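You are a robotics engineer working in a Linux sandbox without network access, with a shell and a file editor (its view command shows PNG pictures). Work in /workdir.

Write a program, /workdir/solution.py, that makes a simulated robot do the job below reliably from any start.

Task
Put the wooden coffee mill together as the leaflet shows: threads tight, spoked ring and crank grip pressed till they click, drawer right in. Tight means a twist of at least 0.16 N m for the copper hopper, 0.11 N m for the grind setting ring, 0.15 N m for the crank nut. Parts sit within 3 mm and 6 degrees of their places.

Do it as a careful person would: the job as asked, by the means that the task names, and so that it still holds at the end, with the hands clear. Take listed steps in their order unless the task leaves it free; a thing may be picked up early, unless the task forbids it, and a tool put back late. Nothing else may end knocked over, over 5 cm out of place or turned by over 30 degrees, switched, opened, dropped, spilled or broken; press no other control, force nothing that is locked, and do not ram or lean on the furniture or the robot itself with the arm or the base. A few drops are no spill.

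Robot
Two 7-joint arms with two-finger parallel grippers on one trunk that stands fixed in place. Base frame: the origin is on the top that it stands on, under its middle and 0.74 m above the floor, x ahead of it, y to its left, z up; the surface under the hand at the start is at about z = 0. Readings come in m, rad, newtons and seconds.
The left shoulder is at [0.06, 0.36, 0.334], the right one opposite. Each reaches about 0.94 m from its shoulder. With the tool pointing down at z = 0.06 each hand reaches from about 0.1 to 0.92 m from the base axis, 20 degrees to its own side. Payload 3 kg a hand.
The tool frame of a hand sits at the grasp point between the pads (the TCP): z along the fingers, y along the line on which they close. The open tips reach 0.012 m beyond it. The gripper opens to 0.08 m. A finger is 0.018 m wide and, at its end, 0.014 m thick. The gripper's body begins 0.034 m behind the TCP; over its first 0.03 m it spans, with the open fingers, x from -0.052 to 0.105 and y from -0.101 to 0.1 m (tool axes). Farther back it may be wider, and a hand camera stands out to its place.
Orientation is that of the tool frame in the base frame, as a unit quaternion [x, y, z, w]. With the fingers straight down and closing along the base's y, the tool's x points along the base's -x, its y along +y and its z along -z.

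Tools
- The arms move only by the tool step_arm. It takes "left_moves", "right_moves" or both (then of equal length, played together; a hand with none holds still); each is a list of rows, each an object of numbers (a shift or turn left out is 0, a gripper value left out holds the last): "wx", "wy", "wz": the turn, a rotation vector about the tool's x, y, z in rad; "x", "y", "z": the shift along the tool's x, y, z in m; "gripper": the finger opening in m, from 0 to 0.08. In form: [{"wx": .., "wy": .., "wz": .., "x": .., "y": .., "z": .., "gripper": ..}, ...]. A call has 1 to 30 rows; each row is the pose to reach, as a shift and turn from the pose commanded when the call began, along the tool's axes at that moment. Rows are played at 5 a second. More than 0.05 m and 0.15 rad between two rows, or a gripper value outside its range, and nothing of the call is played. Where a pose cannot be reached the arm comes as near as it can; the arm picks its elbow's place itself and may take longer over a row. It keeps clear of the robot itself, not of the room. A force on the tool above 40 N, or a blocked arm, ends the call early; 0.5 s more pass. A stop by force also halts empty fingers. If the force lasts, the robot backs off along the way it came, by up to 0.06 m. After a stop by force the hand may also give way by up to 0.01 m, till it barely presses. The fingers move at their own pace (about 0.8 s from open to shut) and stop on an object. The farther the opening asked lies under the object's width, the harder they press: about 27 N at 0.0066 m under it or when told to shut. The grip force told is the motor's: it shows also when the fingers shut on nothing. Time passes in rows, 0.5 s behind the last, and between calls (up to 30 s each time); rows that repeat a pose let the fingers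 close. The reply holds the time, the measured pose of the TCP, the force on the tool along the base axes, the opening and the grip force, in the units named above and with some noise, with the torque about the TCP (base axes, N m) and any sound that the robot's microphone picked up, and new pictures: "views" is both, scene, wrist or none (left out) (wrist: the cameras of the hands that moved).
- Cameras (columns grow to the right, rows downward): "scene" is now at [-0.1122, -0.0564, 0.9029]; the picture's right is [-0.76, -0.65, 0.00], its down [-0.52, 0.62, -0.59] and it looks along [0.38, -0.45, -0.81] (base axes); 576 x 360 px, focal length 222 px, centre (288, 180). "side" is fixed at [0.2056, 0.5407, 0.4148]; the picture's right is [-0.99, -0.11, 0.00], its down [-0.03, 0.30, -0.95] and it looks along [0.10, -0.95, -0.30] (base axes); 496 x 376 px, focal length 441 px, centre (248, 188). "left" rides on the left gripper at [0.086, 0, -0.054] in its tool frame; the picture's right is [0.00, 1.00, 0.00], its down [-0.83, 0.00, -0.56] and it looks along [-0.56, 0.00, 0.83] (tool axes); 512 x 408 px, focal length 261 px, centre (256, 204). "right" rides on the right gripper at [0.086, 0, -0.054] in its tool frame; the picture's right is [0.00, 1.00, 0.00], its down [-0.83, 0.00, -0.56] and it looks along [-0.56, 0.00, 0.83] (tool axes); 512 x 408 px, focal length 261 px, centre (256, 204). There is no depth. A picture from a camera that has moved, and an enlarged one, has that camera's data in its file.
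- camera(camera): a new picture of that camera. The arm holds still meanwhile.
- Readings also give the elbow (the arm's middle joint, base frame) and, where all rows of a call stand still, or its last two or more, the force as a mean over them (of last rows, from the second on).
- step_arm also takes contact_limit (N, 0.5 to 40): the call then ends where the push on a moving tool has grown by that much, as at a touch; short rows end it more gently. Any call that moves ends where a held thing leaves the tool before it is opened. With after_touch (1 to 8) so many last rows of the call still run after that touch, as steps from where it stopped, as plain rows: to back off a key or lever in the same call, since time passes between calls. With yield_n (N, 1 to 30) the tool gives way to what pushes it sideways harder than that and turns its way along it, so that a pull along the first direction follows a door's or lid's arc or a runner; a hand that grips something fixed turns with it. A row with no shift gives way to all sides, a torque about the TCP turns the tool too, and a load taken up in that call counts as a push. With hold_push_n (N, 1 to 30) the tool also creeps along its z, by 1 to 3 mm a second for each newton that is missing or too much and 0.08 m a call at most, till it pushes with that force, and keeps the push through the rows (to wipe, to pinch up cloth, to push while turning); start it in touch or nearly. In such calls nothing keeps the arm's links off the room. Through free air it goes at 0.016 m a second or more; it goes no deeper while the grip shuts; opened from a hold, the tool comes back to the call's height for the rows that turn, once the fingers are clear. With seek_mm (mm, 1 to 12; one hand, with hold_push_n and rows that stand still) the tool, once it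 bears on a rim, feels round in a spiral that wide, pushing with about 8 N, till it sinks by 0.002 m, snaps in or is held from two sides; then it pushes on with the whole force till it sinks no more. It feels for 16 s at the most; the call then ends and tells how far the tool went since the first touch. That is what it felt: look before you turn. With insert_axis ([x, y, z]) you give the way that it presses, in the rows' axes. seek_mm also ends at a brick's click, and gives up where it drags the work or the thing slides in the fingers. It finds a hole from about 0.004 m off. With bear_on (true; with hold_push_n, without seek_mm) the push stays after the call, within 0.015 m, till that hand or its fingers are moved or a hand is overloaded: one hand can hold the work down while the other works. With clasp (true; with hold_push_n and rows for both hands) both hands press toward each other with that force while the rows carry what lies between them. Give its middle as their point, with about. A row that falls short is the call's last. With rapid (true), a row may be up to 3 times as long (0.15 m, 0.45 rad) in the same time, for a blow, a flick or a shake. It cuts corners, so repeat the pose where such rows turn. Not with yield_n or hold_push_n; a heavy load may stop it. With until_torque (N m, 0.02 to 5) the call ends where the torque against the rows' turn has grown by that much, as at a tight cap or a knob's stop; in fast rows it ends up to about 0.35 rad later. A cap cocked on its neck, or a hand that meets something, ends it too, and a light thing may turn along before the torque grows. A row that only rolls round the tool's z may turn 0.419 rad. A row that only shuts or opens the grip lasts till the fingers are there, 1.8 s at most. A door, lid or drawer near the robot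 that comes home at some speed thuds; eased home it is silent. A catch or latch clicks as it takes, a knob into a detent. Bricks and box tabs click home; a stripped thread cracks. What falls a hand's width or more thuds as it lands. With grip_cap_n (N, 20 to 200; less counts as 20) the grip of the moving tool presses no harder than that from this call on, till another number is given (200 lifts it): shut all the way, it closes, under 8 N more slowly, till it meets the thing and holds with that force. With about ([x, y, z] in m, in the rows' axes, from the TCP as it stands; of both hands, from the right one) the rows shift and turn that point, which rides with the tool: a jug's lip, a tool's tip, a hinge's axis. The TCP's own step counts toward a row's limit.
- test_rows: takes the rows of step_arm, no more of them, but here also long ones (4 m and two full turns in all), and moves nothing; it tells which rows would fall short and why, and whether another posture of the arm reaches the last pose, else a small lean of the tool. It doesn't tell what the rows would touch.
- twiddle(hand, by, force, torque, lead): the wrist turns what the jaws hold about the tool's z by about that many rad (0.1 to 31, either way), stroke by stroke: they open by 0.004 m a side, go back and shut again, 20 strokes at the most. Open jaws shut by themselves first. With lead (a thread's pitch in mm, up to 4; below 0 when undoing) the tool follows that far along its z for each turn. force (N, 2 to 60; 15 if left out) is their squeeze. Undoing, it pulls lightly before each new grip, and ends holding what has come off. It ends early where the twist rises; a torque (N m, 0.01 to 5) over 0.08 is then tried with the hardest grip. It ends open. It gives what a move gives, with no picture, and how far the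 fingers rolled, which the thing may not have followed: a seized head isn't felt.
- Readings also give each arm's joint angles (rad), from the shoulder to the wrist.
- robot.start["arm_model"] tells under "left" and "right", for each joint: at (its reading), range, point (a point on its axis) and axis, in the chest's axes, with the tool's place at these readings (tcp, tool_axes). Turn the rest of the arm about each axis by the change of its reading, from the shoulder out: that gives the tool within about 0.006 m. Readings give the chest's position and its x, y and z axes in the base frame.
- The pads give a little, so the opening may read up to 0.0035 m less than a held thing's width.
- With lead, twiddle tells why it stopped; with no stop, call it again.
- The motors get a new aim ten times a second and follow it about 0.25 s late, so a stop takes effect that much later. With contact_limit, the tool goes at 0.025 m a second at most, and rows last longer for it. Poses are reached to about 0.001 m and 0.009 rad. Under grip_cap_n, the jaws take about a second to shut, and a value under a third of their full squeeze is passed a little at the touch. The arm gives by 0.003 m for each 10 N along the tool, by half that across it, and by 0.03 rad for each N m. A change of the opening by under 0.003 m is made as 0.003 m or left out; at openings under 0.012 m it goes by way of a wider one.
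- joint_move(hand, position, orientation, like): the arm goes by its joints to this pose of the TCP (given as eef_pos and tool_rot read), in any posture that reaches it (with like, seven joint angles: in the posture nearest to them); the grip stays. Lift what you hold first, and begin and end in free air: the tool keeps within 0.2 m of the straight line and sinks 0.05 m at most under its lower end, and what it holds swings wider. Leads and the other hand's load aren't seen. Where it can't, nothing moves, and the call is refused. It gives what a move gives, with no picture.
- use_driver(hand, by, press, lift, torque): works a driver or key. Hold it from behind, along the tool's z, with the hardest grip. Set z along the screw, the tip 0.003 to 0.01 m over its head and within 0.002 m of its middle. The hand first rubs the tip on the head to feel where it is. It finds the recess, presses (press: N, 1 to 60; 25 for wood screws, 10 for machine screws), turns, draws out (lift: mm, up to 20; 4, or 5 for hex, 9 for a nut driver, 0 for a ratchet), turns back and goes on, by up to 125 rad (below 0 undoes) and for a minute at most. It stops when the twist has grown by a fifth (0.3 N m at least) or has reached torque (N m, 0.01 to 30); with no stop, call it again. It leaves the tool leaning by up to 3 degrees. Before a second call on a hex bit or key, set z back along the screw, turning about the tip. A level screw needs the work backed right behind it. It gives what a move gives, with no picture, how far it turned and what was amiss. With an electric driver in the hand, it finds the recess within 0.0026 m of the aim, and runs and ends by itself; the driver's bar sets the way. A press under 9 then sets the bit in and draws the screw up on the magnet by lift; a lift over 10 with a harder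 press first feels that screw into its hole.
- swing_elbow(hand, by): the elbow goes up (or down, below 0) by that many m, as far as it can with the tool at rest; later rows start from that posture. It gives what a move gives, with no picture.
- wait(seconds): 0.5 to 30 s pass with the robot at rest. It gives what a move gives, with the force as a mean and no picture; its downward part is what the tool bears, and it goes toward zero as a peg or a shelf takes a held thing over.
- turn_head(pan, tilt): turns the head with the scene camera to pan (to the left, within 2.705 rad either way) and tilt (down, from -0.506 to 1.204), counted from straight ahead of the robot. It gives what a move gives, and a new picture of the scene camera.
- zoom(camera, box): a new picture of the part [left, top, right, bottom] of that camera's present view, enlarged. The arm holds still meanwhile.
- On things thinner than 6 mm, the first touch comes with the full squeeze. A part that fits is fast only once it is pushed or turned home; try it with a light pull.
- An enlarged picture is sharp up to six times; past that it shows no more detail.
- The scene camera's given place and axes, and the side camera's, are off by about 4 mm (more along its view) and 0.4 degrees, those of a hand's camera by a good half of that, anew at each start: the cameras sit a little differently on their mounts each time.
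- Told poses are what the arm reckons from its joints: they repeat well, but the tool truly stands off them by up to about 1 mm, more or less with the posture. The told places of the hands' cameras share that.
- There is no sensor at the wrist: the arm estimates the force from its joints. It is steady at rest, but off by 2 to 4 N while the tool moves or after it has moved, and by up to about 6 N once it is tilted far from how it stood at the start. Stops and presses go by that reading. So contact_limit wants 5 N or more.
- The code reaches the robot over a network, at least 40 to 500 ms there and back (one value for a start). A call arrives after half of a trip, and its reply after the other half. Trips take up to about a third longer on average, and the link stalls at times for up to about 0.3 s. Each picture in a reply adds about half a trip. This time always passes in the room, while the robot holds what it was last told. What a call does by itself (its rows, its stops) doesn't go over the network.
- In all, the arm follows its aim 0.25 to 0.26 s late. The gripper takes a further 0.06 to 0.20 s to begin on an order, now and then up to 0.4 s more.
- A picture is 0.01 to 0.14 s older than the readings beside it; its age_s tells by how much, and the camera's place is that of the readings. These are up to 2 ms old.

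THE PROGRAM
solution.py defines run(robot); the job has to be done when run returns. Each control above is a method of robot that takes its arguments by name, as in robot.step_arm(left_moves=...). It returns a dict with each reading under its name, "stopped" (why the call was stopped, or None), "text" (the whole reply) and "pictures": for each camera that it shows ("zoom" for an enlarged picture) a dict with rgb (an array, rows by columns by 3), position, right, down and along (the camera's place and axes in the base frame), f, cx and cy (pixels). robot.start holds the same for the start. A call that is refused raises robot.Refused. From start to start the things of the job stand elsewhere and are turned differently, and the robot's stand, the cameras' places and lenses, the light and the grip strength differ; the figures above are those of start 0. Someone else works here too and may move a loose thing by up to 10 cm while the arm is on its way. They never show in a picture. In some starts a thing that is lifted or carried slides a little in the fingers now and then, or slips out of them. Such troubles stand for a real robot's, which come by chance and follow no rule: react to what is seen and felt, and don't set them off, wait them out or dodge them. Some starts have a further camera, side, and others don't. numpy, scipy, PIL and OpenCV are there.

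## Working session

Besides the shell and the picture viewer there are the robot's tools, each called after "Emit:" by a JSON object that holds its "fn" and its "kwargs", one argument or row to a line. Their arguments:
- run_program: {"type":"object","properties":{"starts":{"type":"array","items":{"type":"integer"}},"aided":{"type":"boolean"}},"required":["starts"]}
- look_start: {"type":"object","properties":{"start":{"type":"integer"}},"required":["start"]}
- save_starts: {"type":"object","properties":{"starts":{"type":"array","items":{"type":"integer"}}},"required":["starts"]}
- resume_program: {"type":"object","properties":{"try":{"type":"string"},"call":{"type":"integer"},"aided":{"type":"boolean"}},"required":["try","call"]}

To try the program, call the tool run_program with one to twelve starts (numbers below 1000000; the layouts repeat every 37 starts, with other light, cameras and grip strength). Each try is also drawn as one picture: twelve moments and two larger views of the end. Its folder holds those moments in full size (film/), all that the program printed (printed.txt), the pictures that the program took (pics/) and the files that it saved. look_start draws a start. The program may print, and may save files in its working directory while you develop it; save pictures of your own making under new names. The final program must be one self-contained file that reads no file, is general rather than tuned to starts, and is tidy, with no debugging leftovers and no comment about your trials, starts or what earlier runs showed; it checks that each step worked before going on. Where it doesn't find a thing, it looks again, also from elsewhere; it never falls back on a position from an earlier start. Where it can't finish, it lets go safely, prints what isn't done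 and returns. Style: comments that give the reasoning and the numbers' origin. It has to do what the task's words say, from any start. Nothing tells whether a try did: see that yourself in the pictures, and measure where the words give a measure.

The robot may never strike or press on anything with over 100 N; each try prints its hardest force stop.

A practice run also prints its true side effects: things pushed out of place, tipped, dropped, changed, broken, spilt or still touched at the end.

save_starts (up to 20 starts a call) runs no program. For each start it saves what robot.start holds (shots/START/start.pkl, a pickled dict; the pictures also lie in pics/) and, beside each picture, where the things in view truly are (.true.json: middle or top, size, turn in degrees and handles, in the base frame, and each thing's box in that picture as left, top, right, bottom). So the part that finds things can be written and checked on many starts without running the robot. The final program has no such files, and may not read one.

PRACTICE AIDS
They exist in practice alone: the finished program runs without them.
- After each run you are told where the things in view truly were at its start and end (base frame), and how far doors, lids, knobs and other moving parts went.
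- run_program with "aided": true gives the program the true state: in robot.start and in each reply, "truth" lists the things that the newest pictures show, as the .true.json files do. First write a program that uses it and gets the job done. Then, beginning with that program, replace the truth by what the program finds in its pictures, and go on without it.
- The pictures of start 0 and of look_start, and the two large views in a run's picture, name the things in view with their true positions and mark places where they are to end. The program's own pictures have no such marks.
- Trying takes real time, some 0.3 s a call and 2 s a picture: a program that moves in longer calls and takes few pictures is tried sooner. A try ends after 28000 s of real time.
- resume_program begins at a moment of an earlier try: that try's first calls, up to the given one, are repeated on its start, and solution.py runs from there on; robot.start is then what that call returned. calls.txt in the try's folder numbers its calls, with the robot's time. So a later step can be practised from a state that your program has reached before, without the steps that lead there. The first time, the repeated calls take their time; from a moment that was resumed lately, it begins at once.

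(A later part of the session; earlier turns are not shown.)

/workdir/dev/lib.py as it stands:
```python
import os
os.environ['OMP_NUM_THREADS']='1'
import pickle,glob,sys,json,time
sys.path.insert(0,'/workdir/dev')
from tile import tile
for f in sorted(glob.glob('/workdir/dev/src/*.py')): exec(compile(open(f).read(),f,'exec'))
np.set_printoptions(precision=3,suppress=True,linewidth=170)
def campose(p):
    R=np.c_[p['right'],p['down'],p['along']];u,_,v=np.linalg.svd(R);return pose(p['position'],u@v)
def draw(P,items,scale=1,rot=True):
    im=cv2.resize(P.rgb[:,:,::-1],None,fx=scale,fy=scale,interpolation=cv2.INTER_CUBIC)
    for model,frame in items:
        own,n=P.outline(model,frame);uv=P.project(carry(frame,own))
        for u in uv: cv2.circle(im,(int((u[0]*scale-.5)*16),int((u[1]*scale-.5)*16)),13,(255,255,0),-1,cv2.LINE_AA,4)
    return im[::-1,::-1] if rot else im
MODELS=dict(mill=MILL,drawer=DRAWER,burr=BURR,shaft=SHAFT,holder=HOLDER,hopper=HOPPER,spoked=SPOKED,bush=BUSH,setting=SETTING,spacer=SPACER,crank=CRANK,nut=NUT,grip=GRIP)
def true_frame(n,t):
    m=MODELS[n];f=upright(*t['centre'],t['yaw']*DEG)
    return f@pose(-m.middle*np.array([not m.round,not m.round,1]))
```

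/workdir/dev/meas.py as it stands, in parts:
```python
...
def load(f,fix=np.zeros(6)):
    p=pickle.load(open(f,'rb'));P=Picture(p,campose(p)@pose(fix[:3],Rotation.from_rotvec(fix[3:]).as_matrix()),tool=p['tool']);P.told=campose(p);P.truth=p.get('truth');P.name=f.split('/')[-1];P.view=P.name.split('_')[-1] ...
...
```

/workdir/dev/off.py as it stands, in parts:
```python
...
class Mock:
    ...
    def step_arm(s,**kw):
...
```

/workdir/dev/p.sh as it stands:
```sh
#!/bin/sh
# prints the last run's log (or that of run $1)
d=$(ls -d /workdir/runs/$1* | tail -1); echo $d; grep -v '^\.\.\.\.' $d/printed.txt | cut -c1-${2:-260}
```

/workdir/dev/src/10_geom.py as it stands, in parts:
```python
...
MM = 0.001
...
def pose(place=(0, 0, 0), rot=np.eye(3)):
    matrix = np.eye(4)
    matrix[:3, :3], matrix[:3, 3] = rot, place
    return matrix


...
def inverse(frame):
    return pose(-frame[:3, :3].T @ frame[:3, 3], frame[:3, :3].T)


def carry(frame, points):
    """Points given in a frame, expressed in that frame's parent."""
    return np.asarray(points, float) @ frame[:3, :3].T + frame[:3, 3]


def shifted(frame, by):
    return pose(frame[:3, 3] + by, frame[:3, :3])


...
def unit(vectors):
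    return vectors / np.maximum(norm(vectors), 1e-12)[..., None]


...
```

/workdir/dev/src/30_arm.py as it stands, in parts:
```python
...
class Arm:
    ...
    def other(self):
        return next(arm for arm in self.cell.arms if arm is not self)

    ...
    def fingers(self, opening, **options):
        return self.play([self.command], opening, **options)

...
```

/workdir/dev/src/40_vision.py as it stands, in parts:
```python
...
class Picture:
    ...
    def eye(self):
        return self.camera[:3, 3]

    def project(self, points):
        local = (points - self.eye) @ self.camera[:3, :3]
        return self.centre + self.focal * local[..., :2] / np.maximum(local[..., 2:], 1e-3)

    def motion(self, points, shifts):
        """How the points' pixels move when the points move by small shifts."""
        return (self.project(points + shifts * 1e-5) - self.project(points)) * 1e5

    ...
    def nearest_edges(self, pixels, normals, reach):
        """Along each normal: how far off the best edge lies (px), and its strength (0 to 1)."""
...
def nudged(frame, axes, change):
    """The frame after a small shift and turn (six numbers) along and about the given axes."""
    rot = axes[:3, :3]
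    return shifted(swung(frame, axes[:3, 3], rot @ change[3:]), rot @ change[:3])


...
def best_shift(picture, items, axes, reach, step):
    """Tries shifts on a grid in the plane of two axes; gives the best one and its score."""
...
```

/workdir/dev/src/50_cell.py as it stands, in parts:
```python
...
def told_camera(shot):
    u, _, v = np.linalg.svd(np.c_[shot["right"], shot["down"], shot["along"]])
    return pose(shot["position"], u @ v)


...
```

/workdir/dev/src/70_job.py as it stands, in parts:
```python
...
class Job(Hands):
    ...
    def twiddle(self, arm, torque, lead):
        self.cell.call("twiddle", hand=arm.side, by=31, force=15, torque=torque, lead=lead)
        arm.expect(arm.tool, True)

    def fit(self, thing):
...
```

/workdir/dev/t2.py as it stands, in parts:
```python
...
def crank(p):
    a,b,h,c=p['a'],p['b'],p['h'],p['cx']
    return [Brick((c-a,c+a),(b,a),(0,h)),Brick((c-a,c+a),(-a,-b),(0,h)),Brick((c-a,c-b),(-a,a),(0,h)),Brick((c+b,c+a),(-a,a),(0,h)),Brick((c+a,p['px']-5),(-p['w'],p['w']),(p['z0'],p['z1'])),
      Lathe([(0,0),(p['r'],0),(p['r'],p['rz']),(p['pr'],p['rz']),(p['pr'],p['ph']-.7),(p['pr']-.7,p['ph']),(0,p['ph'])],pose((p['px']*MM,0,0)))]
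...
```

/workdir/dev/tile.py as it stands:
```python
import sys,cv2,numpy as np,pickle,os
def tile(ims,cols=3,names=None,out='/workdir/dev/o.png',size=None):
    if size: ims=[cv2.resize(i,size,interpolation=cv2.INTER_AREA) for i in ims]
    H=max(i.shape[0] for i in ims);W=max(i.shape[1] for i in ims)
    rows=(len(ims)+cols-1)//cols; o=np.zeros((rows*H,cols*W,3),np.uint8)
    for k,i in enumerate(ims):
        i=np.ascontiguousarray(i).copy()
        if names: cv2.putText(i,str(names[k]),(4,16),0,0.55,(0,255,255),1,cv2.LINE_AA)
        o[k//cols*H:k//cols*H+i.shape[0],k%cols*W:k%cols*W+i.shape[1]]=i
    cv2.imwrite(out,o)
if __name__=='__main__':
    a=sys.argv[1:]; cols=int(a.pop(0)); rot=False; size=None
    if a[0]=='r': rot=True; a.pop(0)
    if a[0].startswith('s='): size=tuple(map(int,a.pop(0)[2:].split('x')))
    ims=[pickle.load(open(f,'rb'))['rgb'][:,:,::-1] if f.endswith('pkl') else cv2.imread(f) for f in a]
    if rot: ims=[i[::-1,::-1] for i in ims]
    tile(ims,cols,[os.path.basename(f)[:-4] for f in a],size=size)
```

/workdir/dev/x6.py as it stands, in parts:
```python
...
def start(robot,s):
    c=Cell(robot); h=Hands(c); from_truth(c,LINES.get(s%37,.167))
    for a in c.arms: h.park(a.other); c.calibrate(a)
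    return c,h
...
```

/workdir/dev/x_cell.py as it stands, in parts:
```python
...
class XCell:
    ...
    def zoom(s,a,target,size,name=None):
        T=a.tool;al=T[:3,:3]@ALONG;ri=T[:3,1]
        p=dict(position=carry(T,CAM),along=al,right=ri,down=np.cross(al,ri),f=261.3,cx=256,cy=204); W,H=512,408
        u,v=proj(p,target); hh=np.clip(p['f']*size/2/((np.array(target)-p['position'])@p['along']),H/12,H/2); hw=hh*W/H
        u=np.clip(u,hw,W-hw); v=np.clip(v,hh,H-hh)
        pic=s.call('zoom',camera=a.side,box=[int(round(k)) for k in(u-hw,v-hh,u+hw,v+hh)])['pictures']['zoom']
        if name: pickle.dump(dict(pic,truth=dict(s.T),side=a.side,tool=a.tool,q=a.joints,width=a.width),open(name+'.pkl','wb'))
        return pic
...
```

View /workdir/runs/023_start3/film.png

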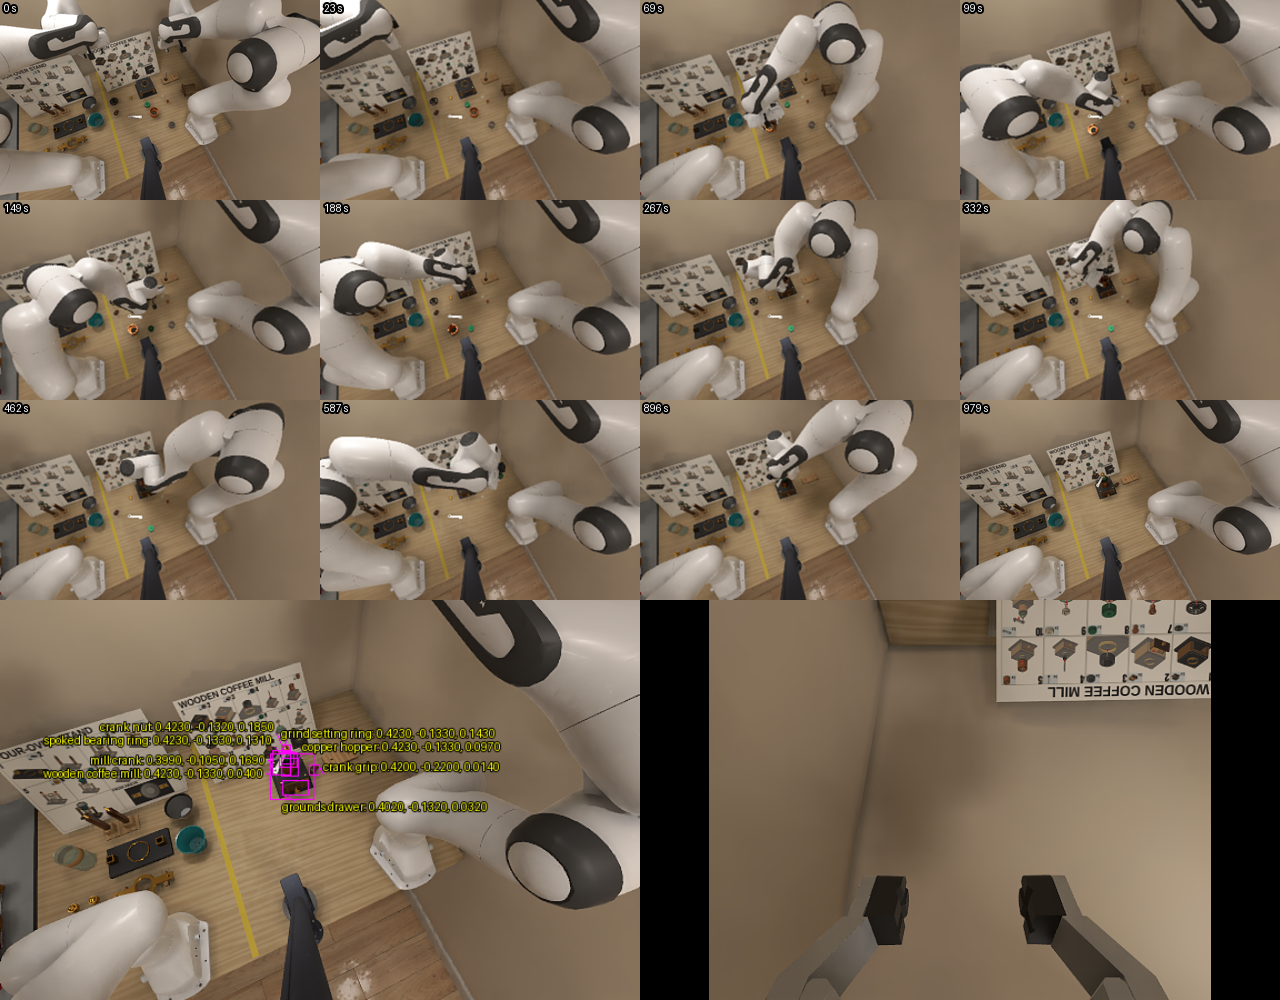

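```bash
cd /workdir; dev/p.sh 023 400 | sed -n '/^\[331\]/,/^\[345\]/p' | grep -v REFUSED | grep -v 'saved'| head -30; cd runs/023_start3; ls | head -20; python3 /workdir/dev/tile.py 3 $(ls fit032*jpg fit034*jpg fit036*jpg fit040*jpg fit044*jpg fit046*jpg fit049*jpg fit050*jpg fit056*jpg)
```

```text
[331] step_arm r {'contact_limit': 7.0} [ 425.3 -135.1  193.6] F [-2.4, -0.7, -0.8] T [-0.21, 0.06, 0.25] w 24.0 | stopped in row 3 (right hand): touch
[331]      foot [  1.28   1.8  177.36] F [-2.4 -0.7 -0.8]
[332] step_arm r {'contact_limit': 7.0} [ 425.3 -135.1  193.6] F [-2.1, -0.9, -0.8] T [-0.23, 0.1, 0.3] w 24.0 | stopped in row 3 (right hand): touch
[332]      foot [  1.28   1.8  177.36] F [-2.1 -0.9 -0.8]
[333] step_arm r {'hold_push_n': 8, 'seek_mm': 3, 'insert_axis': [-0.0129, -0.0038, 0.9999]} [ 425.2 -132.7  191.3] F [-3.6, -2.4, 7.1] T [-0.24, 0.17, 0.21] w 23.2 | the right tool went since the first touch: [-0.0002, 0.0022, -0.0024] / heard: pop
[333]      foot [ -1.15   1.43 175.06] F [-3.6 -2.4  7.1]
[334] rests crank nut foot [ -0.98   1.61 174.96]
[335] twiddle r {'by': 31, 'force': 15, 'torque': 0.25, 'lead': 1.0} [ 425.  -132.7  189.8] F [-2.9, -2.0, -2.3] T [0.07, -0.08, 0.28] w 37.5 | fingers rolled: 18.326 / strokes: 7
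[338]   fit051 mill body 11 at [ 424.49 -132.85   -0.57] yaw -93.3 tilt 0.0 share 0.59
[338]   truth crank nut ([0.423, -0.132, 0.185], 44.0, 1, [0.175, 0.194])
[338]   truth mill body ([0.423, -0.133, 0.04], -93.0, 0, [0.0, 0.08])
[338] ===== crank grip
[343]   fit052 crank grip 1 at [337.32 101.34  11.21] yaw 132.6 tilt 84.0 share 0.93
[343] plan crank grip None uses [('l', 0.8), ('r', 0.9), ('r', 0.9)] 1.8s
[343]   move crank grip None [0.34 0.1 ] -> None 0.0s
[343] TROUBLE no hand can take the crank grip to its place
[345]   truth crank grip ([0.326, 0.115, 0.014], -128.0, 84, [-0.008, 0.036])
bronze_bush.state
burr_shaft.state
calls.txt
copper_hopper.state
crank.state
crank_grip.state
crank_nut.state
crank_spacer.state
drawer.state
film
film.png
fit001.pkl
fit001_c4.jpg
fit002.pkl
fit002_c6.jpg
fit003.pkl
fit003_c8.jpg
fit004.pkl
fit004_c13.jpg
fit005.pkl
```

View /workdir/dev/o.png

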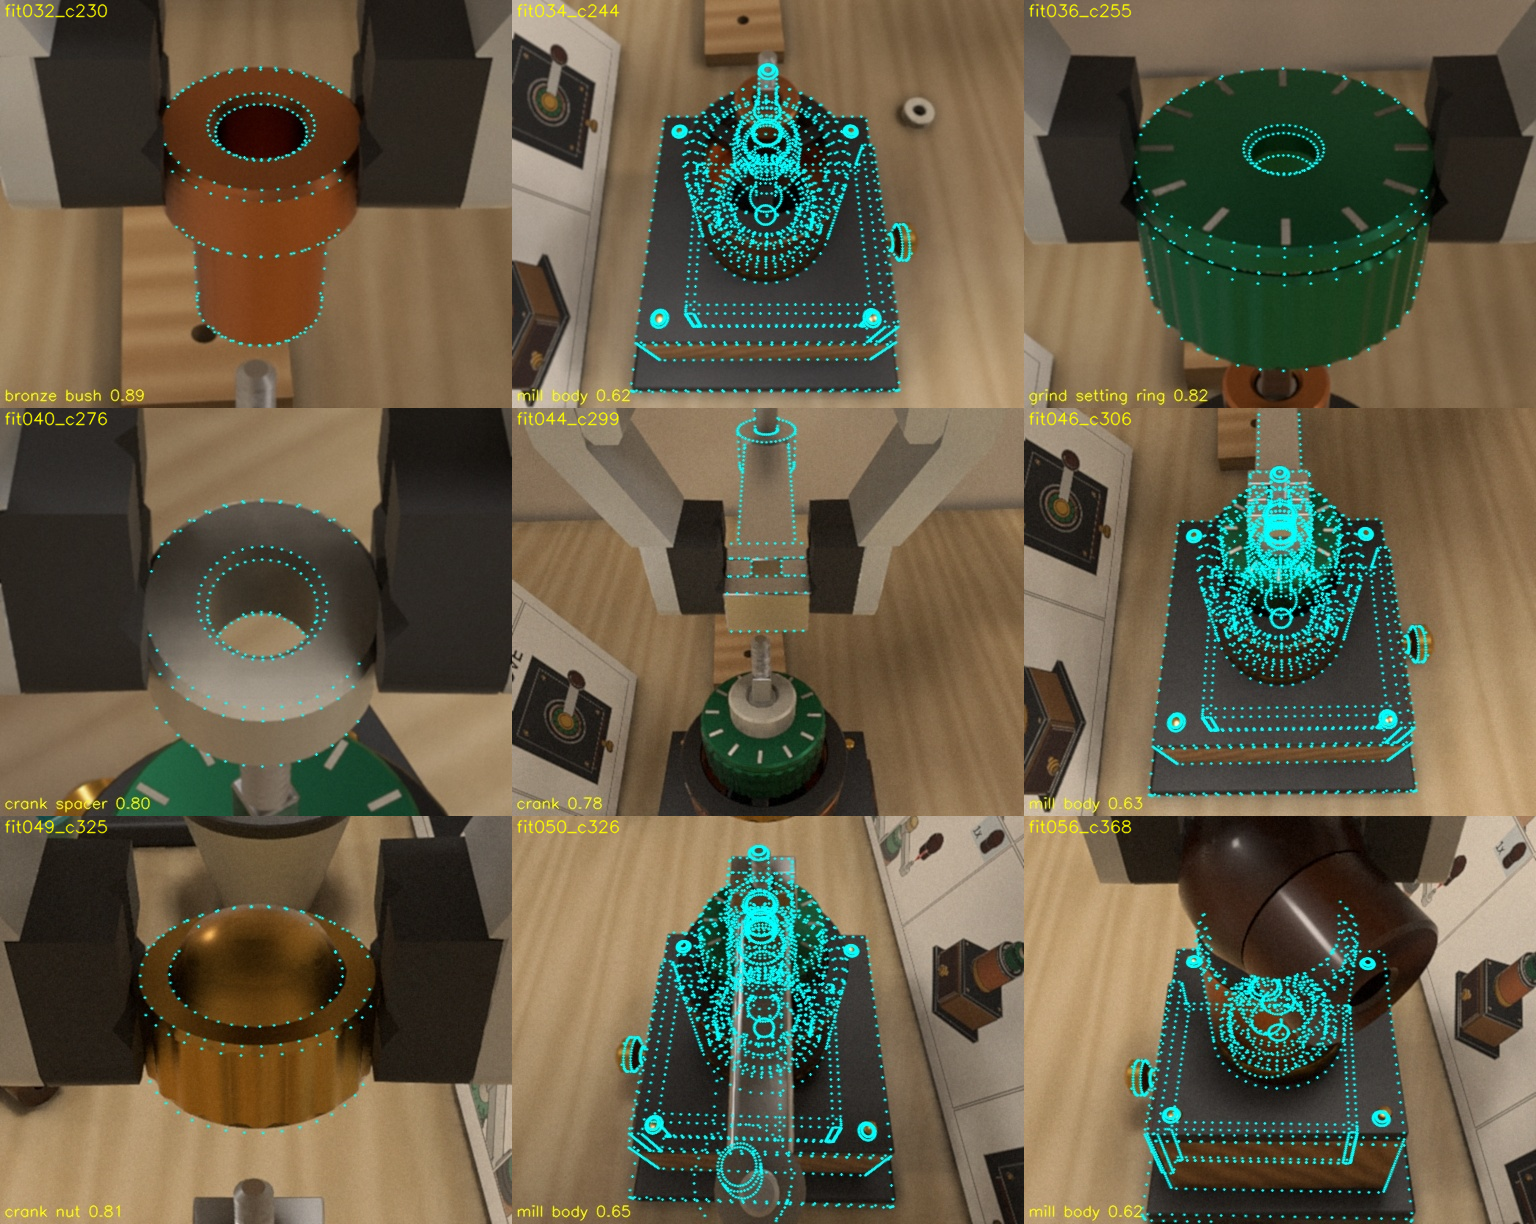

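```bash
cd /workdir
cat > solution.py <<'E'
import pickle
def run(robot):
    out=[]
    for side in('left','right'):
        for w in(0.08,0.03):
            r=robot.step_arm(**{side+'_moves':[{'gripper':w}]*3})
            p=robot.start['pictures'][side]; f=p['f']
            for s in((-1,1) if w>.05 else(0,)):
                u=p['cx']+s*f*(w/2+.005)/.094; v=p['cy']+f*.038/.094
                h=(.024 if s else .036)*f/.094
                z=robot.zoom(camera=side,box=[int(u-h),int(v-h*.8),int(u+h),int(v+h*.8)])
                out.append(dict(side=side,w=r[side+'_width'],s=s,shot=z['pictures']['zoom'],pos=r[side+'_eef_pos'],rot=r[side+'_tool_rot']))
    pickle.dump(out,open('fingers.pkl','wb'))
E
```

```text
(no output)
```

Emit:
{"fn": "run_program", "kwargs": {
  "starts": [3,4,20,24],
  "aided": true
}}

```text
start 3: the program ran to its end; ended at 9 s after 10 calls; force stops 0; side effects: none; picture: runs/024_start3/film.png
truly, at the start (base frame, m): wooden coffee mill middle [0.423, -0.133, 0.04], turned -91.0 degrees; grounds drawer middle [0.288, -0.41, 0.022], turned 168.0 degrees; ring burr middle [0.102, -0.19, 0.01], turned -41.0 degrees; burr shaft middle [0.431, -0.3, 0.066], turned -89.0 degrees; bronze bush middle [0.262, -0.236, 0.012], turned -160.0 degrees; crank spacer middle [0.317, -0.221, 0.004], turned -138.0 degrees; mill crank middle [0.252, 0.01, 0.012], turned 62.0 degrees; copper hopper middle [0.218, -0.117, 0.028], turned 55.0 degrees; spoked bearing ring middle [0.418, 0.107, 0.01], turned -141.0 degrees; grind setting ring middle [0.299, -0.097, 0.01], turned -91.0 degrees; crank nut middle [0.395, -0.01, 0.009], turned 109.0 degrees; crank grip middle [0.326, 0.115, 0.014], turned -128.0 degrees; shaft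 holder middle [0.432, -0.335, 0.014], turned -89.0 degrees; leaflet middle [0.614, -0.078, 0.133], turned -89.0 degrees; mesh filter middle [0.44, 0.25, 0.032], turned -90.0 degrees; teal dripper middle [0.31, 0.239, 0.033], turned -90.0 degrees
truly, at the end (base frame, m): wooden coffee mill middle [0.423, -0.133, 0.04], turned -91.0 degrees; grounds drawer middle [0.288, -0.41, 0.022], turned 168.0 degrees; ring burr middle [0.102, -0.19, 0.01], turned -41.0 degrees; burr shaft middle [0.431, -0.3, 0.066], turned -89.0 degrees; bronze bush middle [0.262, -0.236, 0.012], turned -160.0 degrees; crank spacer middle [0.317, -0.221, 0.004], turned -138.0 degrees; mill crank middle [0.252, 0.01, 0.012], turned 62.0 degrees; copper hopper middle [0.218, -0.117, 0.028], turned 55.0 degrees; spoked bearing ring middle [0.418, 0.107, 0.01], turned -141.0 degrees; grind setting ring middle [0.299, -0.097, 0.01], turned -91.0 degrees; crank nut middle [0.395, -0.01, 0.009], turned 109.0 degrees; crank grip middle [0.326, 0.115, 0.014], turned -128.0 degrees; shaft holder middle [0.432, -0.335, 0.014], turned -89.0 degrees; leaflet middle [0.614, -0.078, 0.133], turned -89.0 degrees; mesh filter middle [0.44, 0.25, 0.032], turned -90.0 degrees; teal dripper middle [0.31, 0.239, 0.033], turned -90.0 degrees

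start 4: the program ran to its end; ended at 7 s after 10 calls; force stops 0; side effects: none; picture: runs/024_start4/film.png
truly, at the start (base frame, m): wooden coffee mill middle [0.415, -0.118, 0.04], turned -92.0 degrees; grounds drawer middle [0.246, -0.389, 0.022], turned 118.0 degrees; ring burr middle [0.185, -0.151, 0.01], turned -165.0 degrees; burr shaft middle [0.425, -0.281, 0.066], turned -129.0 degrees; bronze bush middle [0.309, -0.174, 0.012], turned -45.0 degrees; crank spacer middle [0.161, 0.107, 0.004], turned 131.0 degrees; mill crank middle [0.253, 0.062, 0.012], turned 179.0 degrees; copper hopper middle [0.43, 0.007, 0.028], turned -170.0 degrees; spoked bearing ring middle [0.435, 0.11, 0.01], turned -58.0 degrees; grind setting ring middle [0.269, -0.016, 0.01], turned 168.0 degrees; crank nut middle [0.12, -0.158, 0.009], turned 124.0 degrees; crank grip middle [0.286, 0.12, 0.014], turned 117.0 degrees; leaflet middle [0.616, -0.134, 0.133], turned -92.0 degrees; shaft holder middle [0.404, -0.308, 0.014], turned -129.0 degrees; mesh filter middle [0.44, 0.25, 0.032], turned -90.0 degrees; teal dripper middle [0.31, 0.239, 0.033], turned -90.0 degrees
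truly, at the end (base frame, m): wooden coffee mill middle [0.415, -0.118, 0.04], turned -92.0 degrees; grounds drawer middle [0.246, -0.389, 0.022], turned 118.0 degrees; ring burr middle [0.185, -0.151, 0.01], turned -165.0 degrees; burr shaft middle [0.425, -0.281, 0.066], turned -129.0 degrees; bronze bush middle [0.309, -0.174, 0.012], turned -45.0 degrees; crank spacer middle [0.161, 0.107, 0.004], turned 131.0 degrees; mill crank middle [0.253, 0.062, 0.012], turned 179.0 degrees; copper hopper middle [0.43, 0.007, 0.028], turned -170.0 degrees; spoked bearing ring middle [0.435, 0.11, 0.01], turned -58.0 degrees; grind setting ring middle [0.269, -0.016, 0.01], turned 168.0 degrees; crank nut middle [0.12, -0.158, 0.009], turned 124.0 degrees; crank grip middle [0.286, 0.12, 0.014], turned 117.0 degrees; leaflet middle [0.616, -0.134, 0.133], turned -92.0 degrees; shaft holder middle [0.404, -0.308, 0.014], turned -129.0 degrees; mesh filter middle [0.44, 0.25, 0.032], turned -90.0 degrees; teal dripper middle [0.31, 0.239, 0.033], turned -90.0 degrees

start 20: the program ran to its end; ended at 8 s after 10 calls; force stops 0; side effects: none; picture: runs/024_start20/film.png
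truly, at the start (base frame, m): wooden coffee mill middle [0.403, -0.216, 0.04], turned -5.0 degrees; grounds drawer middle [0.229, -0.491, 0.022], turned -15.0 degrees; ring burr middle [0.079, -0.143, 0.01], turned 104.0 degrees; burr shaft middle [0.368, -0.364, 0.066], turned -98.0 degrees; bronze bush middle [0.479, -0.479, 0.012], turned 177.0 degrees; crank spacer middle [0.412, -0.052, 0.004], turned 179.0 degrees; mill crank middle [0.234, -0.08, 0.012], turned -26.0 degrees; copper hopper middle [0.24, -0.201, 0.028], turned -40.0 degrees; spoked bearing ring middle [0.484, 0.051, 0.01], turned 128.0 degrees; grind setting ring middle [0.354, -0.087, 0.01], turned -109.0 degrees; crank nut middle [0.408, 0.02, 0.009], turned -129.0 degrees; crank grip middle [0.248, -0.012, 0.014], turned -81.0 degrees; shaft holder middle [0.363, -0.399, 0.014], turned -98.0 degrees; mesh filter middle [0.44, 0.15, 0.032], turned -90.0 degrees; leaflet middle [0.624, -0.22, 0.133], turned -90.0 degrees; teal dripper middle [0.31, 0.139, 0.033], turned -90.0 degrees
truly, at the end (base frame, m): wooden coffee mill middle [0.403, -0.216, 0.04], turned -5.0 degrees; grounds drawer middle [0.229, -0.491, 0.022], turned -15.0 degrees; ring burr middle [0.079, -0.143, 0.01], turned 104.0 degrees; burr shaft middle [0.368, -0.364, 0.066], turned -98.0 degrees; bronze bush middle [0.479, -0.479, 0.012], turned 177.0 degrees; crank spacer middle [0.412, -0.052, 0.004], turned 179.0 degrees; mill crank middle [0.234, -0.08, 0.012], turned -26.0 degrees; copper hopper middle [0.24, -0.201, 0.028], turned -40.0 degrees; spoked bearing ring middle [0.484, 0.051, 0.01], turned 128.0 degrees; grind setting ring middle [0.354, -0.087, 0.01], turned -109.0 degrees; crank nut middle [0.408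, 0.02, 0.009], turned -129.0 degrees; crank grip middle [0.248, -0.012, 0.014], turned -81.0 degrees; shaft holder middle [0.363, -0.399, 0.014], turned -98.0 degrees; mesh filter middle [0.44, 0.15, 0.032], turned -90.0 degrees; leaflet middle [0.624, -0.22, 0.133], turned -90.0 degrees; teal dripper middle [0.31, 0.139, 0.033], turned -90.0 degrees

start 24: the program ran to its end; ended at 10 s after 10 calls; force stops 0; side effects: none; picture: runs/024_start24/film.png
truly, at the start (base frame, m): wooden coffee mill middle [0.408, -0.133, 0.04], turned -89.0 degrees; grounds drawer middle [0.359, -0.439, 0.022], turned 71.0 degrees; ring burr middle [0.186, -0.191, 0.01], turned -43.0 degrees; burr shaft middle [0.437, -0.256, 0.066], turned -99.0 degrees; bronze bush middle [0.336, -0.262, 0.012], turned -137.0 degrees; crank spacer middle [0.352, -0.284, 0.004], turned 89.0 degrees; mill crank middle [0.177, -0.123, 0.012], turned -14.0 degrees; copper hopper middle [0.246, -0.03, 0.028], turned 104.0 degrees; spoked bearing ring middle [0.37, 0.124, 0.01], turned -90.0 degrees; grind setting ring middle [0.403, -0.02, 0.01], turned 113.0 degrees; crank nut middle [0.213, 0.114, 0.009], turned -134.0 degrees; crank grip middle [0.288, 0.066, 0.014], turned -67.0 degrees; leaflet middle [0.605, -0.146, 0.133], turned -92.0 degrees; shaft holder middle [0.431, -0.291, 0.014], turned -99.0 degrees; mesh filter middle [0.44, 0.25, 0.032], turned -90.0 degrees; leaflet middle [0.624, 0.435, 0.133], turned -90.0 degrees
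truly, at the end (base frame, m): wooden coffee mill middle [0.408, -0.133, 0.04], turned -89.0 degrees; grounds drawer middle [0.359, -0.439, 0.022], turned 71.0 degrees; ring burr middle [0.186, -0.191, 0.01], turned -43.0 degrees; burr shaft middle [0.437, -0.256, 0.066], turned -99.0 degrees; bronze bush middle [0.336, -0.262, 0.012], turned -137.0 degrees; crank spacer middle [0.352, -0.284, 0.004], turned 89.0 degrees; mill crank middle [0.177, -0.123, 0.012], turned -14.0 degrees; copper hopper middle [0.246, -0.03, 0.028], turned 104.0 degrees; spoked bearing ring middle [0.37, 0.124, 0.01], turned -90.0 degrees; grind setting ring middle [0.403, -0.02, 0.01], turned 113.0 degrees; crank nut middle [0.213, 0.114, 0.009], turned -134.0 degrees; crank grip middle [0.288, 0.066, 0.014], turned -67.0 degrees; leaflet middle [0.605, -0.146, 0.133], turned -92.0 degrees; shaft holder middle [0.431, -0.291, 0.014], turned -99.0 degrees; mesh filter middle [0.44, 0.25, 0.032], turned -90.0 degrees; leaflet middle [0.624, 0.435, 0.133], turned -90.0 degrees
```

```bash
cd /workdir; python3 - <<'E'
import sys; sys.path.insert(0,'dev')
from lib import *
ims=[];names=[]
for s in (3,20):
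    d=pickle.load(open(f'runs/024_start{s}/fingers.pkl','rb'))
    for e in d[:3] if s==3 else d[3:]:
        ims.append((255*(e['shot']['rgb'][:,:,::-1]/255.)**.6).astype(np.uint8)); names.append(f"{s} {e['side']} {e['w']} f{e['shot']['f']:.0f}")
tile(ims,3,names)
E
```

```text
(no output)
```

View /workdir/dev/o.png

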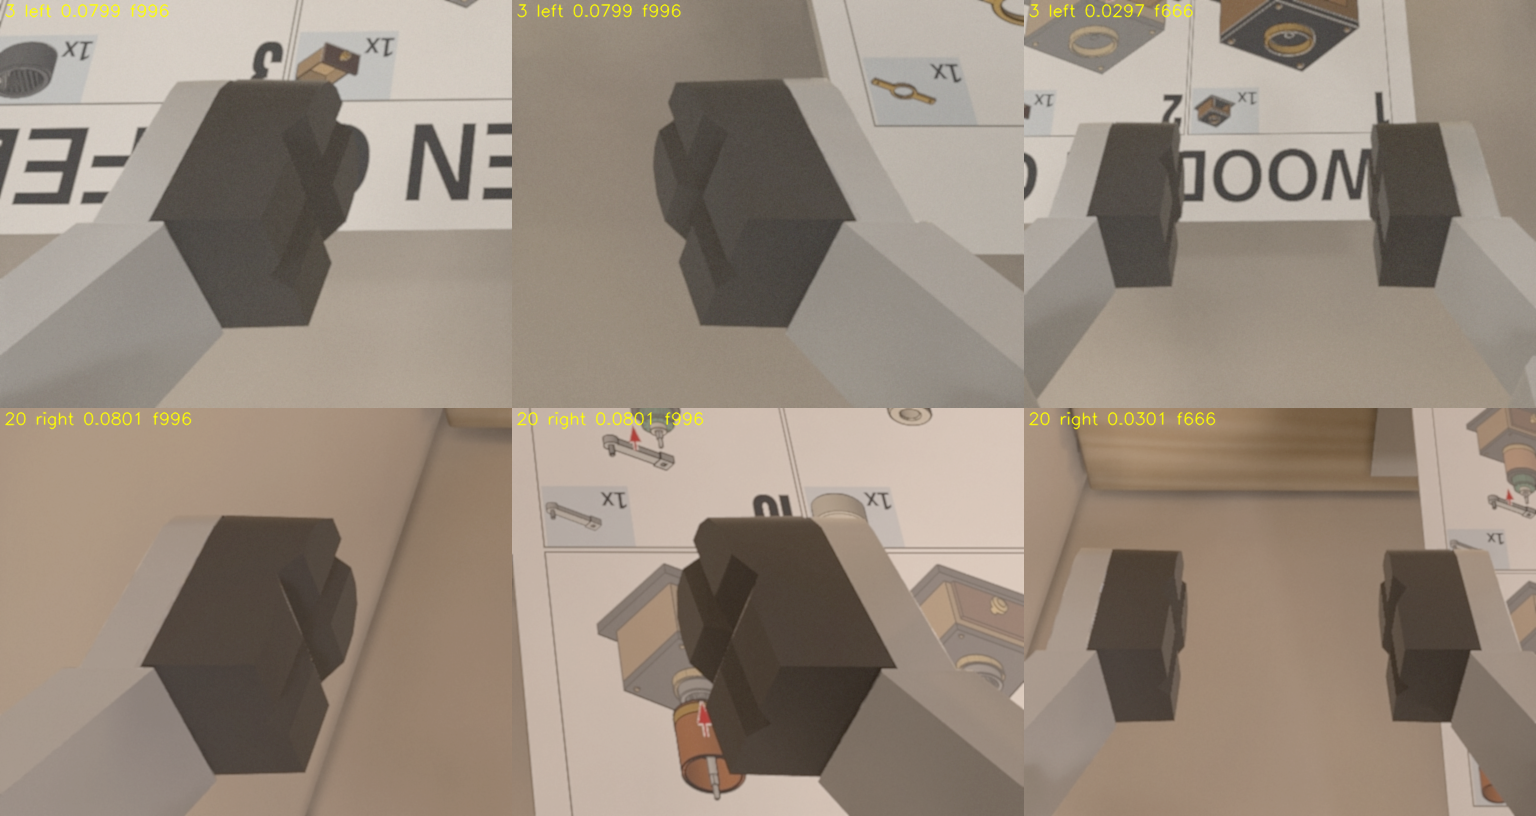

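```bash
cd /workdir; cat > dev/wire.py <<'E'
from lib import *
class Wire:
    def __init__(s,segs): s.frame=np.eye(4); s.segs=np.array(segs,float)*MM
    def edges(s,eye):
        t=np.linspace(0,1,14)[:,None,None]; p=s.segs[:,0]+t*(s.segs[:,1]-s.segs[:,0])
        d=np.broadcast_to(s.segs[:,1]-s.segs[:,0],p.shape); return p.reshape(-1,3),d.reshape(-1,3),0*d.reshape(-1,3)
    def hits(s,eye,rays): return np.full(len(rays),np.inf)
def wire(p,side):
    x1,y1,z2,y3,z3,x4=p
    segs=np.array([[(x1,y1,-7),(x1,y1,8)],[(x1,3,z2),(x1,8,z2)],[(7,y3,z3),(-7,y3,z3)],[(x4,2,z3),(x4,7,z3)]],float)
    return SimpleNamespace(solids=[Wire(segs*(1,side,1))])
cams=[]
for s in (3,4,20,24):
    d=pickle.load(open(f'/workdir/runs/024_start{s}/fingers.pkl','rb'))
    for side in('left','right'):
        v=[]
        for e in d:
            if e['side']!=side: continue
            tool=pose(e['pos'],Rotation.from_quat(e['rot']).as_matrix()); cam=inverse(tool)@told_camera(e['shot'])
            cam=pose((0,0,1))@cam
            for sg in([e['s']] if e['s'] else[-1,1]): v.append((Picture(e['shot'],cam),sg,round(e['w'],2)))
        cams.append((s,side,v))
p=np.array([9,9.3,11.5,8,-9,-9.])
E=[]
for s,side,v in cams:
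    sh=[]
    for P,sg,w in v[:2]:
        f=pose((0,sg*w/2,1)); d,sc=best_shift(P,[(wire(p,sg),f)],P.camera[:3,:2].T,.007,.0005); sh.append(d)
    print(s,side,v[0][0].camera[:3,3],np.array(sh)*1e3,sc)
    along_=v[0][0].eye-(0,0,1); depth=(sh[1]-sh[0])[1]/.098
    E.append(np.r_[np.mean(sh,0)+along_*depth,0,0,0])
E=np.array(E); sp=np.array([2.5e-3]*3+[.0044]*3)
def frames(e,v):
    c=v[0][0].camera; N=nudged(np.eye(4),pose(c[:3,3]),e); return [N@pose((0,sg*w/2,1)) for _,sg,w in v]
for reach in(10,6,4,3,3):
    obs=[]
    for (s,side,v),e in zip(cams,E):
        for (P,sg,w),f in zip(v,frames(e,v)):
            own,dr,_=wire(p,sg).solids[0].edges(0); pts=carry(f,own); px=P.project(pts); n=unit(P.motion(pts,dr))[:,::-1]*(1,-1)
            g,st=P.nearest_edges(px,n,reach); obs.append((px+g[:,None]*n,n,st))
    def res(z):
        pp=z[:6]; EE=z[6:].reshape(-1,6)*sp; r=[];k=0
        for (s,side,v),e in zip(cams,EE):
            for (P,sg,w),f in zip(v,frames(e,v)):
                own=wire(pp,sg).solids[0].edges(0)[0]; t,n,st=obs[k];k+=1
                r.append(((P.project(carry(f,own))-t)*n).sum(1)*st)
        return np.r_[np.concatenate(r),z[6:]]
    z=least_squares(res,np.r_[p,(E/sp).ravel()],loss='soft_l1').x; p=z[:6]; E=z[6:].reshape(-1,6)*sp
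    r=res(z); print(p,'rms',np.median(abs(r)))
print(E*1e3)
ims=[draw(P,[],1,False) for _,_,v in cams[::5] for P,_,_ in v[:3]]; k=0
for (s,side,v),e in list(zip(cams,E))[::5]:
    for (P,sg,w),f in list(zip(v,frames(e,v)))[:3]: ims[k]=draw(P,[(wire(p,sg),f)],1,False); k+=1
tile(ims,3)
E
cd dev; python3 wire.py
```

```text
3 left [ 0.087 -0.001  0.946] [[ 4.136  0.507  2.807]
 [ 4.141 -3.993  2.812]] 0.5128394784864077
3 right [ 0.085 -0.     0.945] [[ 0.414 -0.499  0.282]
 [ 0.411  3.501  0.276]] 0.7136464176797767
4 left [ 0.087 -0.001  0.945] [[ 4.139  1.503  2.804]
 [ 4.554 -3.997  3.088]] 0.49752123242395135
4 right [0.085 0.    0.945] [[ 0.413 -2.5    0.282]
 [ 0.415  2.5    0.279]] 0.7076749350476602
20 left [0.084 0.001 0.946] [[ 2.481  0.497  1.688]
 [ 2.478 -2.503  1.687]] 0.6626931682461479
20 right [0.087 0.    0.945] [[0.827 0.5   0.563]
 [0.413 0.5   0.282]] 0.6956228931024959
24 left [ 0.085 -0.001  0.946] [[ 2.892  2.502  1.969]
 [ 2.896 -2.498  1.969]] 0.4821147655640054
24 right [0.086 0.    0.945] [[ 4.128  3.506  2.813]
 [ 3.721 -0.994  2.533]] 0.6603504067653354
[ 8.801  9.244 13.571  7.865 -7.853 -7.93 ] rms 0.3753960989492693
[ 8.019  9.247 14.853  7.859 -6.695 -8.674] rms 0.3469889696435531
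[ 8.101  9.246 14.743  7.859 -6.797 -8.616] rms 0.3040477095362602
[ 8.329  9.248 14.882  7.86  -6.673 -8.385] rms 0.2609712039700028
[ 8.096  9.24  14.869  7.852 -6.692 -8.608] rms 0.262188471023606
[[ 0.69  -0.947  2.26   1.443  2.325  5.168]
 [ 3.789  1.392 -4.327  2.235  3.468 -0.551]
 [ 0.457 -1.257  3.295  1.91  -3.348  0.019]
 [ 5.223 -0.012 -4.513 -0.832 -0.375 -0.027]
 [ 0.54  -0.701  0.676  1.687 -2.388  1.326]
 [ 1.562  0.509 -2.031 -0.917 -3.081 -0.005]
 [-2.187  0.158  2.233 -2.692 -0.989  4.186]
 [ 0.899  0.538  2.398 -4.229 -1.344 -3.448]]
```

```bash
cd /workdir/dev; cat > wire2.py <<'E'
exec(open('wire.py').read().split('cams=[]')[0])
p=np.array([8.35,9.24,14.87,7.85,-6.69,-8.35]); out=[]
for s in range(37):
    st=pickle.load(open(f'/workdir/shots/{s}/start.pkl','rb'))
    for side in('left','right'):
        tool=pose(st[side+'_eef_pos'],Rotation.from_quat(st[side+'_tool_rot']).as_matrix()); shot=st['pictures'][side]
        cam=pose((0,0,1))@inverse(tool)@told_camera(shot); P=Picture(shot,cam)
        items=[(wire(p,sg),pose((0,sg*.04,1))) for sg in(-1,1)]
        best=max((best_shift(P,[(m,shifted(f,dz*cam[:3,2])) for m,f in items],cam[:3,:2].T,.008,.0005)+(dz,) for dz in np.arange(-.008,.0081,.001)),key=lambda r:r[1])
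        d=best[0]+best[2]*cam[:3,2]
        ch,sh=fit([P],[(m,shifted(f,d)) for m,f in items],pose((0,0,1)),[.003]*3+[.004]*3,.001)
        out.append(np.r_[(carry(ch,np.array([0,0,1])+d)-(0,0,1))*1e3,sh,(cam[:3,3]-(.086,0,.946))*1e3,side=='left'])
out=np.array(out); print(out[:12]); print(out.mean(0),out.std(0),out[:,3].min())
for k in(0,1): print(out[out[:,-1]==k].mean(0))
print(np.corrcoef(out[:,[0,1,2,4,5,6]].T))
E
python3 wire2.py
```

```text
[[ 0.128 -5.467  0.038  0.784  0.9   -0.3   -0.6    1.   ]
 [-0.223 -0.762 -0.832  0.775 -1.    -0.3   -0.9    0.   ]
 [ 0.793 -0.217  3.928  0.779 -1.292 -1.761 -0.2    1.   ]
 [ 1.08  -1.104 -3.888  0.873 -0.705  0.819 -1.265  0.   ]
 [ 0.144 -0.628  1.859  0.828 -2.2   -0.9   -0.3    1.   ]
 [ 1.059 -0.524  0.959  0.757  0.1    0.6   -0.7    0.   ]
 [ 0.337 -1.508  2.701  0.822  0.701 -0.627 -0.5    1.   ]
 [ 3.668  1.197 -3.82   0.78  -1.1   -0.3   -1.     0.   ]
 [-0.116 -1.346  3.03   0.775  0.5   -1.4   -0.6    1.   ]
 [ 4.876  0.017 -4.344  0.748 -1.     0.1   -0.8    0.   ]
 [ 3.143  0.577 -1.209  0.819  1.    -0.026 -0.5    1.   ]
 [-0.38  -0.574  3.692  0.826 -0.699 -0.529 -1.     0.   ]]
[ 0.714 -0.358  0.882  0.8   -0.331 -0.036 -0.735  0.5  ] [1.847 1.615 2.527 0.046 0.964 0.948 0.37  0.5  ] 0.7282410264015198
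[ 0.945 -0.381  0.417  0.796 -0.391 -0.074 -1.048  0.   ]
[ 0.482 -0.334  1.347  0.805 -0.271  0.003 -0.421  1.   ]
[[ 1.    -0.011 -0.578  0.313 -0.11  -0.07 ]
 [-0.011  1.     0.022 -0.158  0.537  0.036]
 [-0.578  0.022  1.    -0.036 -0.003  0.203]
 [ 0.313 -0.158 -0.036  1.    -0.093  0.057]
 [-0.11   0.537 -0.003 -0.093  1.     0.023]
 [-0.07   0.036  0.203  0.057  0.023  1.   ]]
```

View /workdir/dev/o.png

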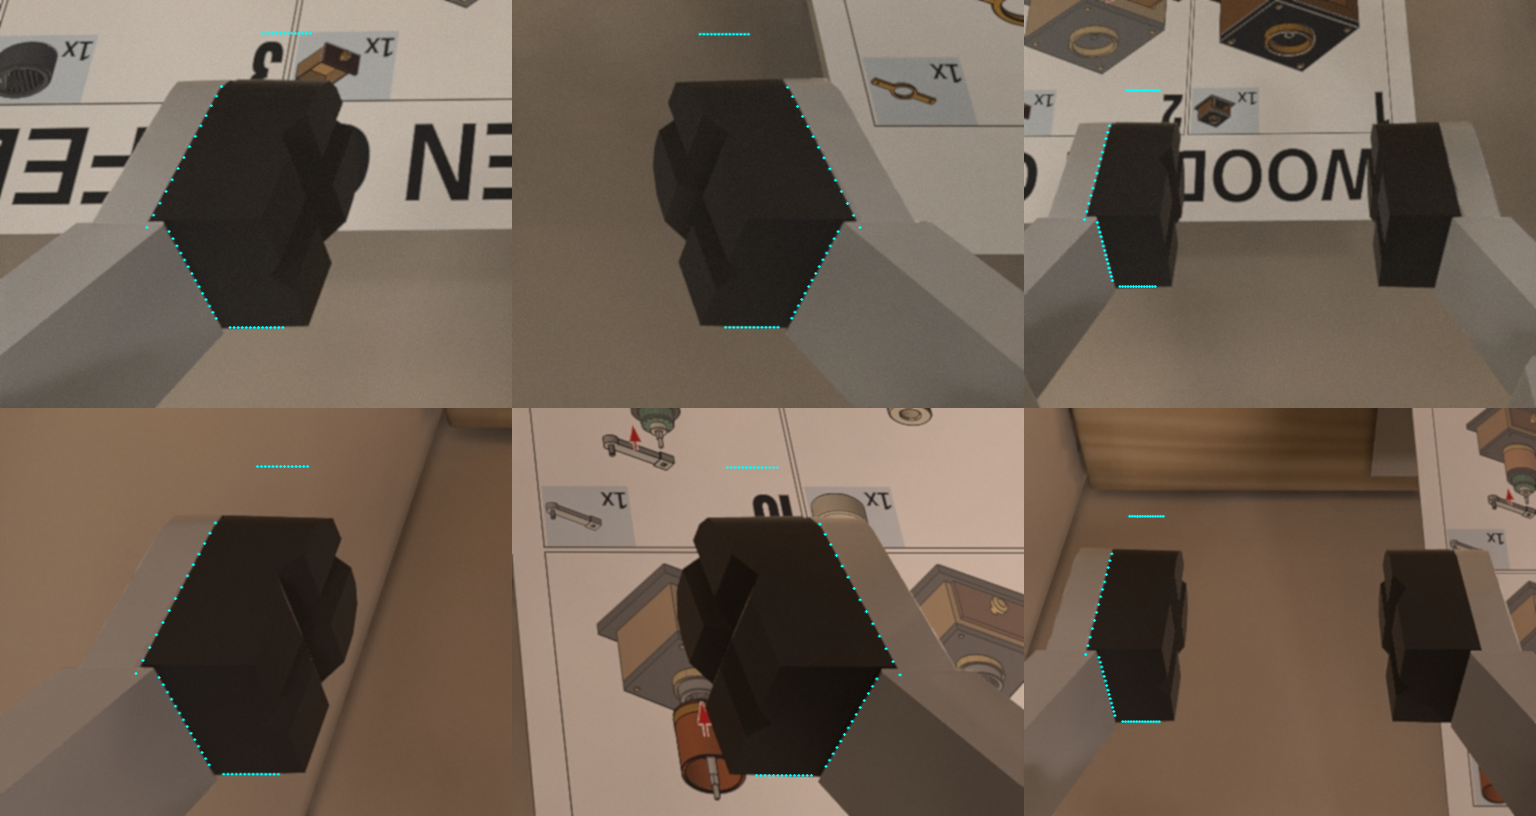

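```bash
cd /workdir/dev; sed -i 's/p=np.array(\[9,9.3,11.5,8,-9,-9.\])/p=np.array([8.5,9.24,8.9,7.85,-6.2,-8.5])/; s/(x1,y1,-7),(x1,y1,8)/(x1,y1,-4.5),(x1,y1,7)/; s/(7,y3,z3),(-7,y3,z3)/(6,y3,z3),(-7,y3,z3)/' wire.py; python3 wire.py | tail -13 | head -5; P=$(python3 wire.py | grep rms | tail -1 | sed 's/\].*//; s/\[ *//; s/  */,/g'); sed -i "s/p=np.array(\[8.35.*\]); out/p=np.array([$P]); out/" wire2.py; python3 wire2.py | tail -9 | head -3
```

```text
[ 7.677  9.258  7.531  7.864 -7.898 -9.037] rms 0.43045402519942333
[ 7.283  9.256  8.118  7.857 -7.366 -9.401] rms 0.4418856581669969
[ 7.51   9.258  8.272  7.861 -7.203 -9.194] rms 0.39693736942849245
[ 7.942  9.249  8.441  7.866 -7.02  -8.777] rms 0.33375279039711514
[ 8.051  9.247  8.162  7.848 -7.308 -8.644] rms 0.3329004044614735
[ 0.908 -0.354  1.482  0.996 -0.331 -0.036 -0.735  0.5  ] [1.849 1.616 2.525 0.006 0.964 0.948 0.37  0.5  ] 0.9592000246047974
[ 1.124 -0.378  1.009  0.997 -0.391 -0.074 -1.048  0.   ]
[ 0.693 -0.33   1.955  0.995 -0.271  0.003 -0.421  1.   ]
```

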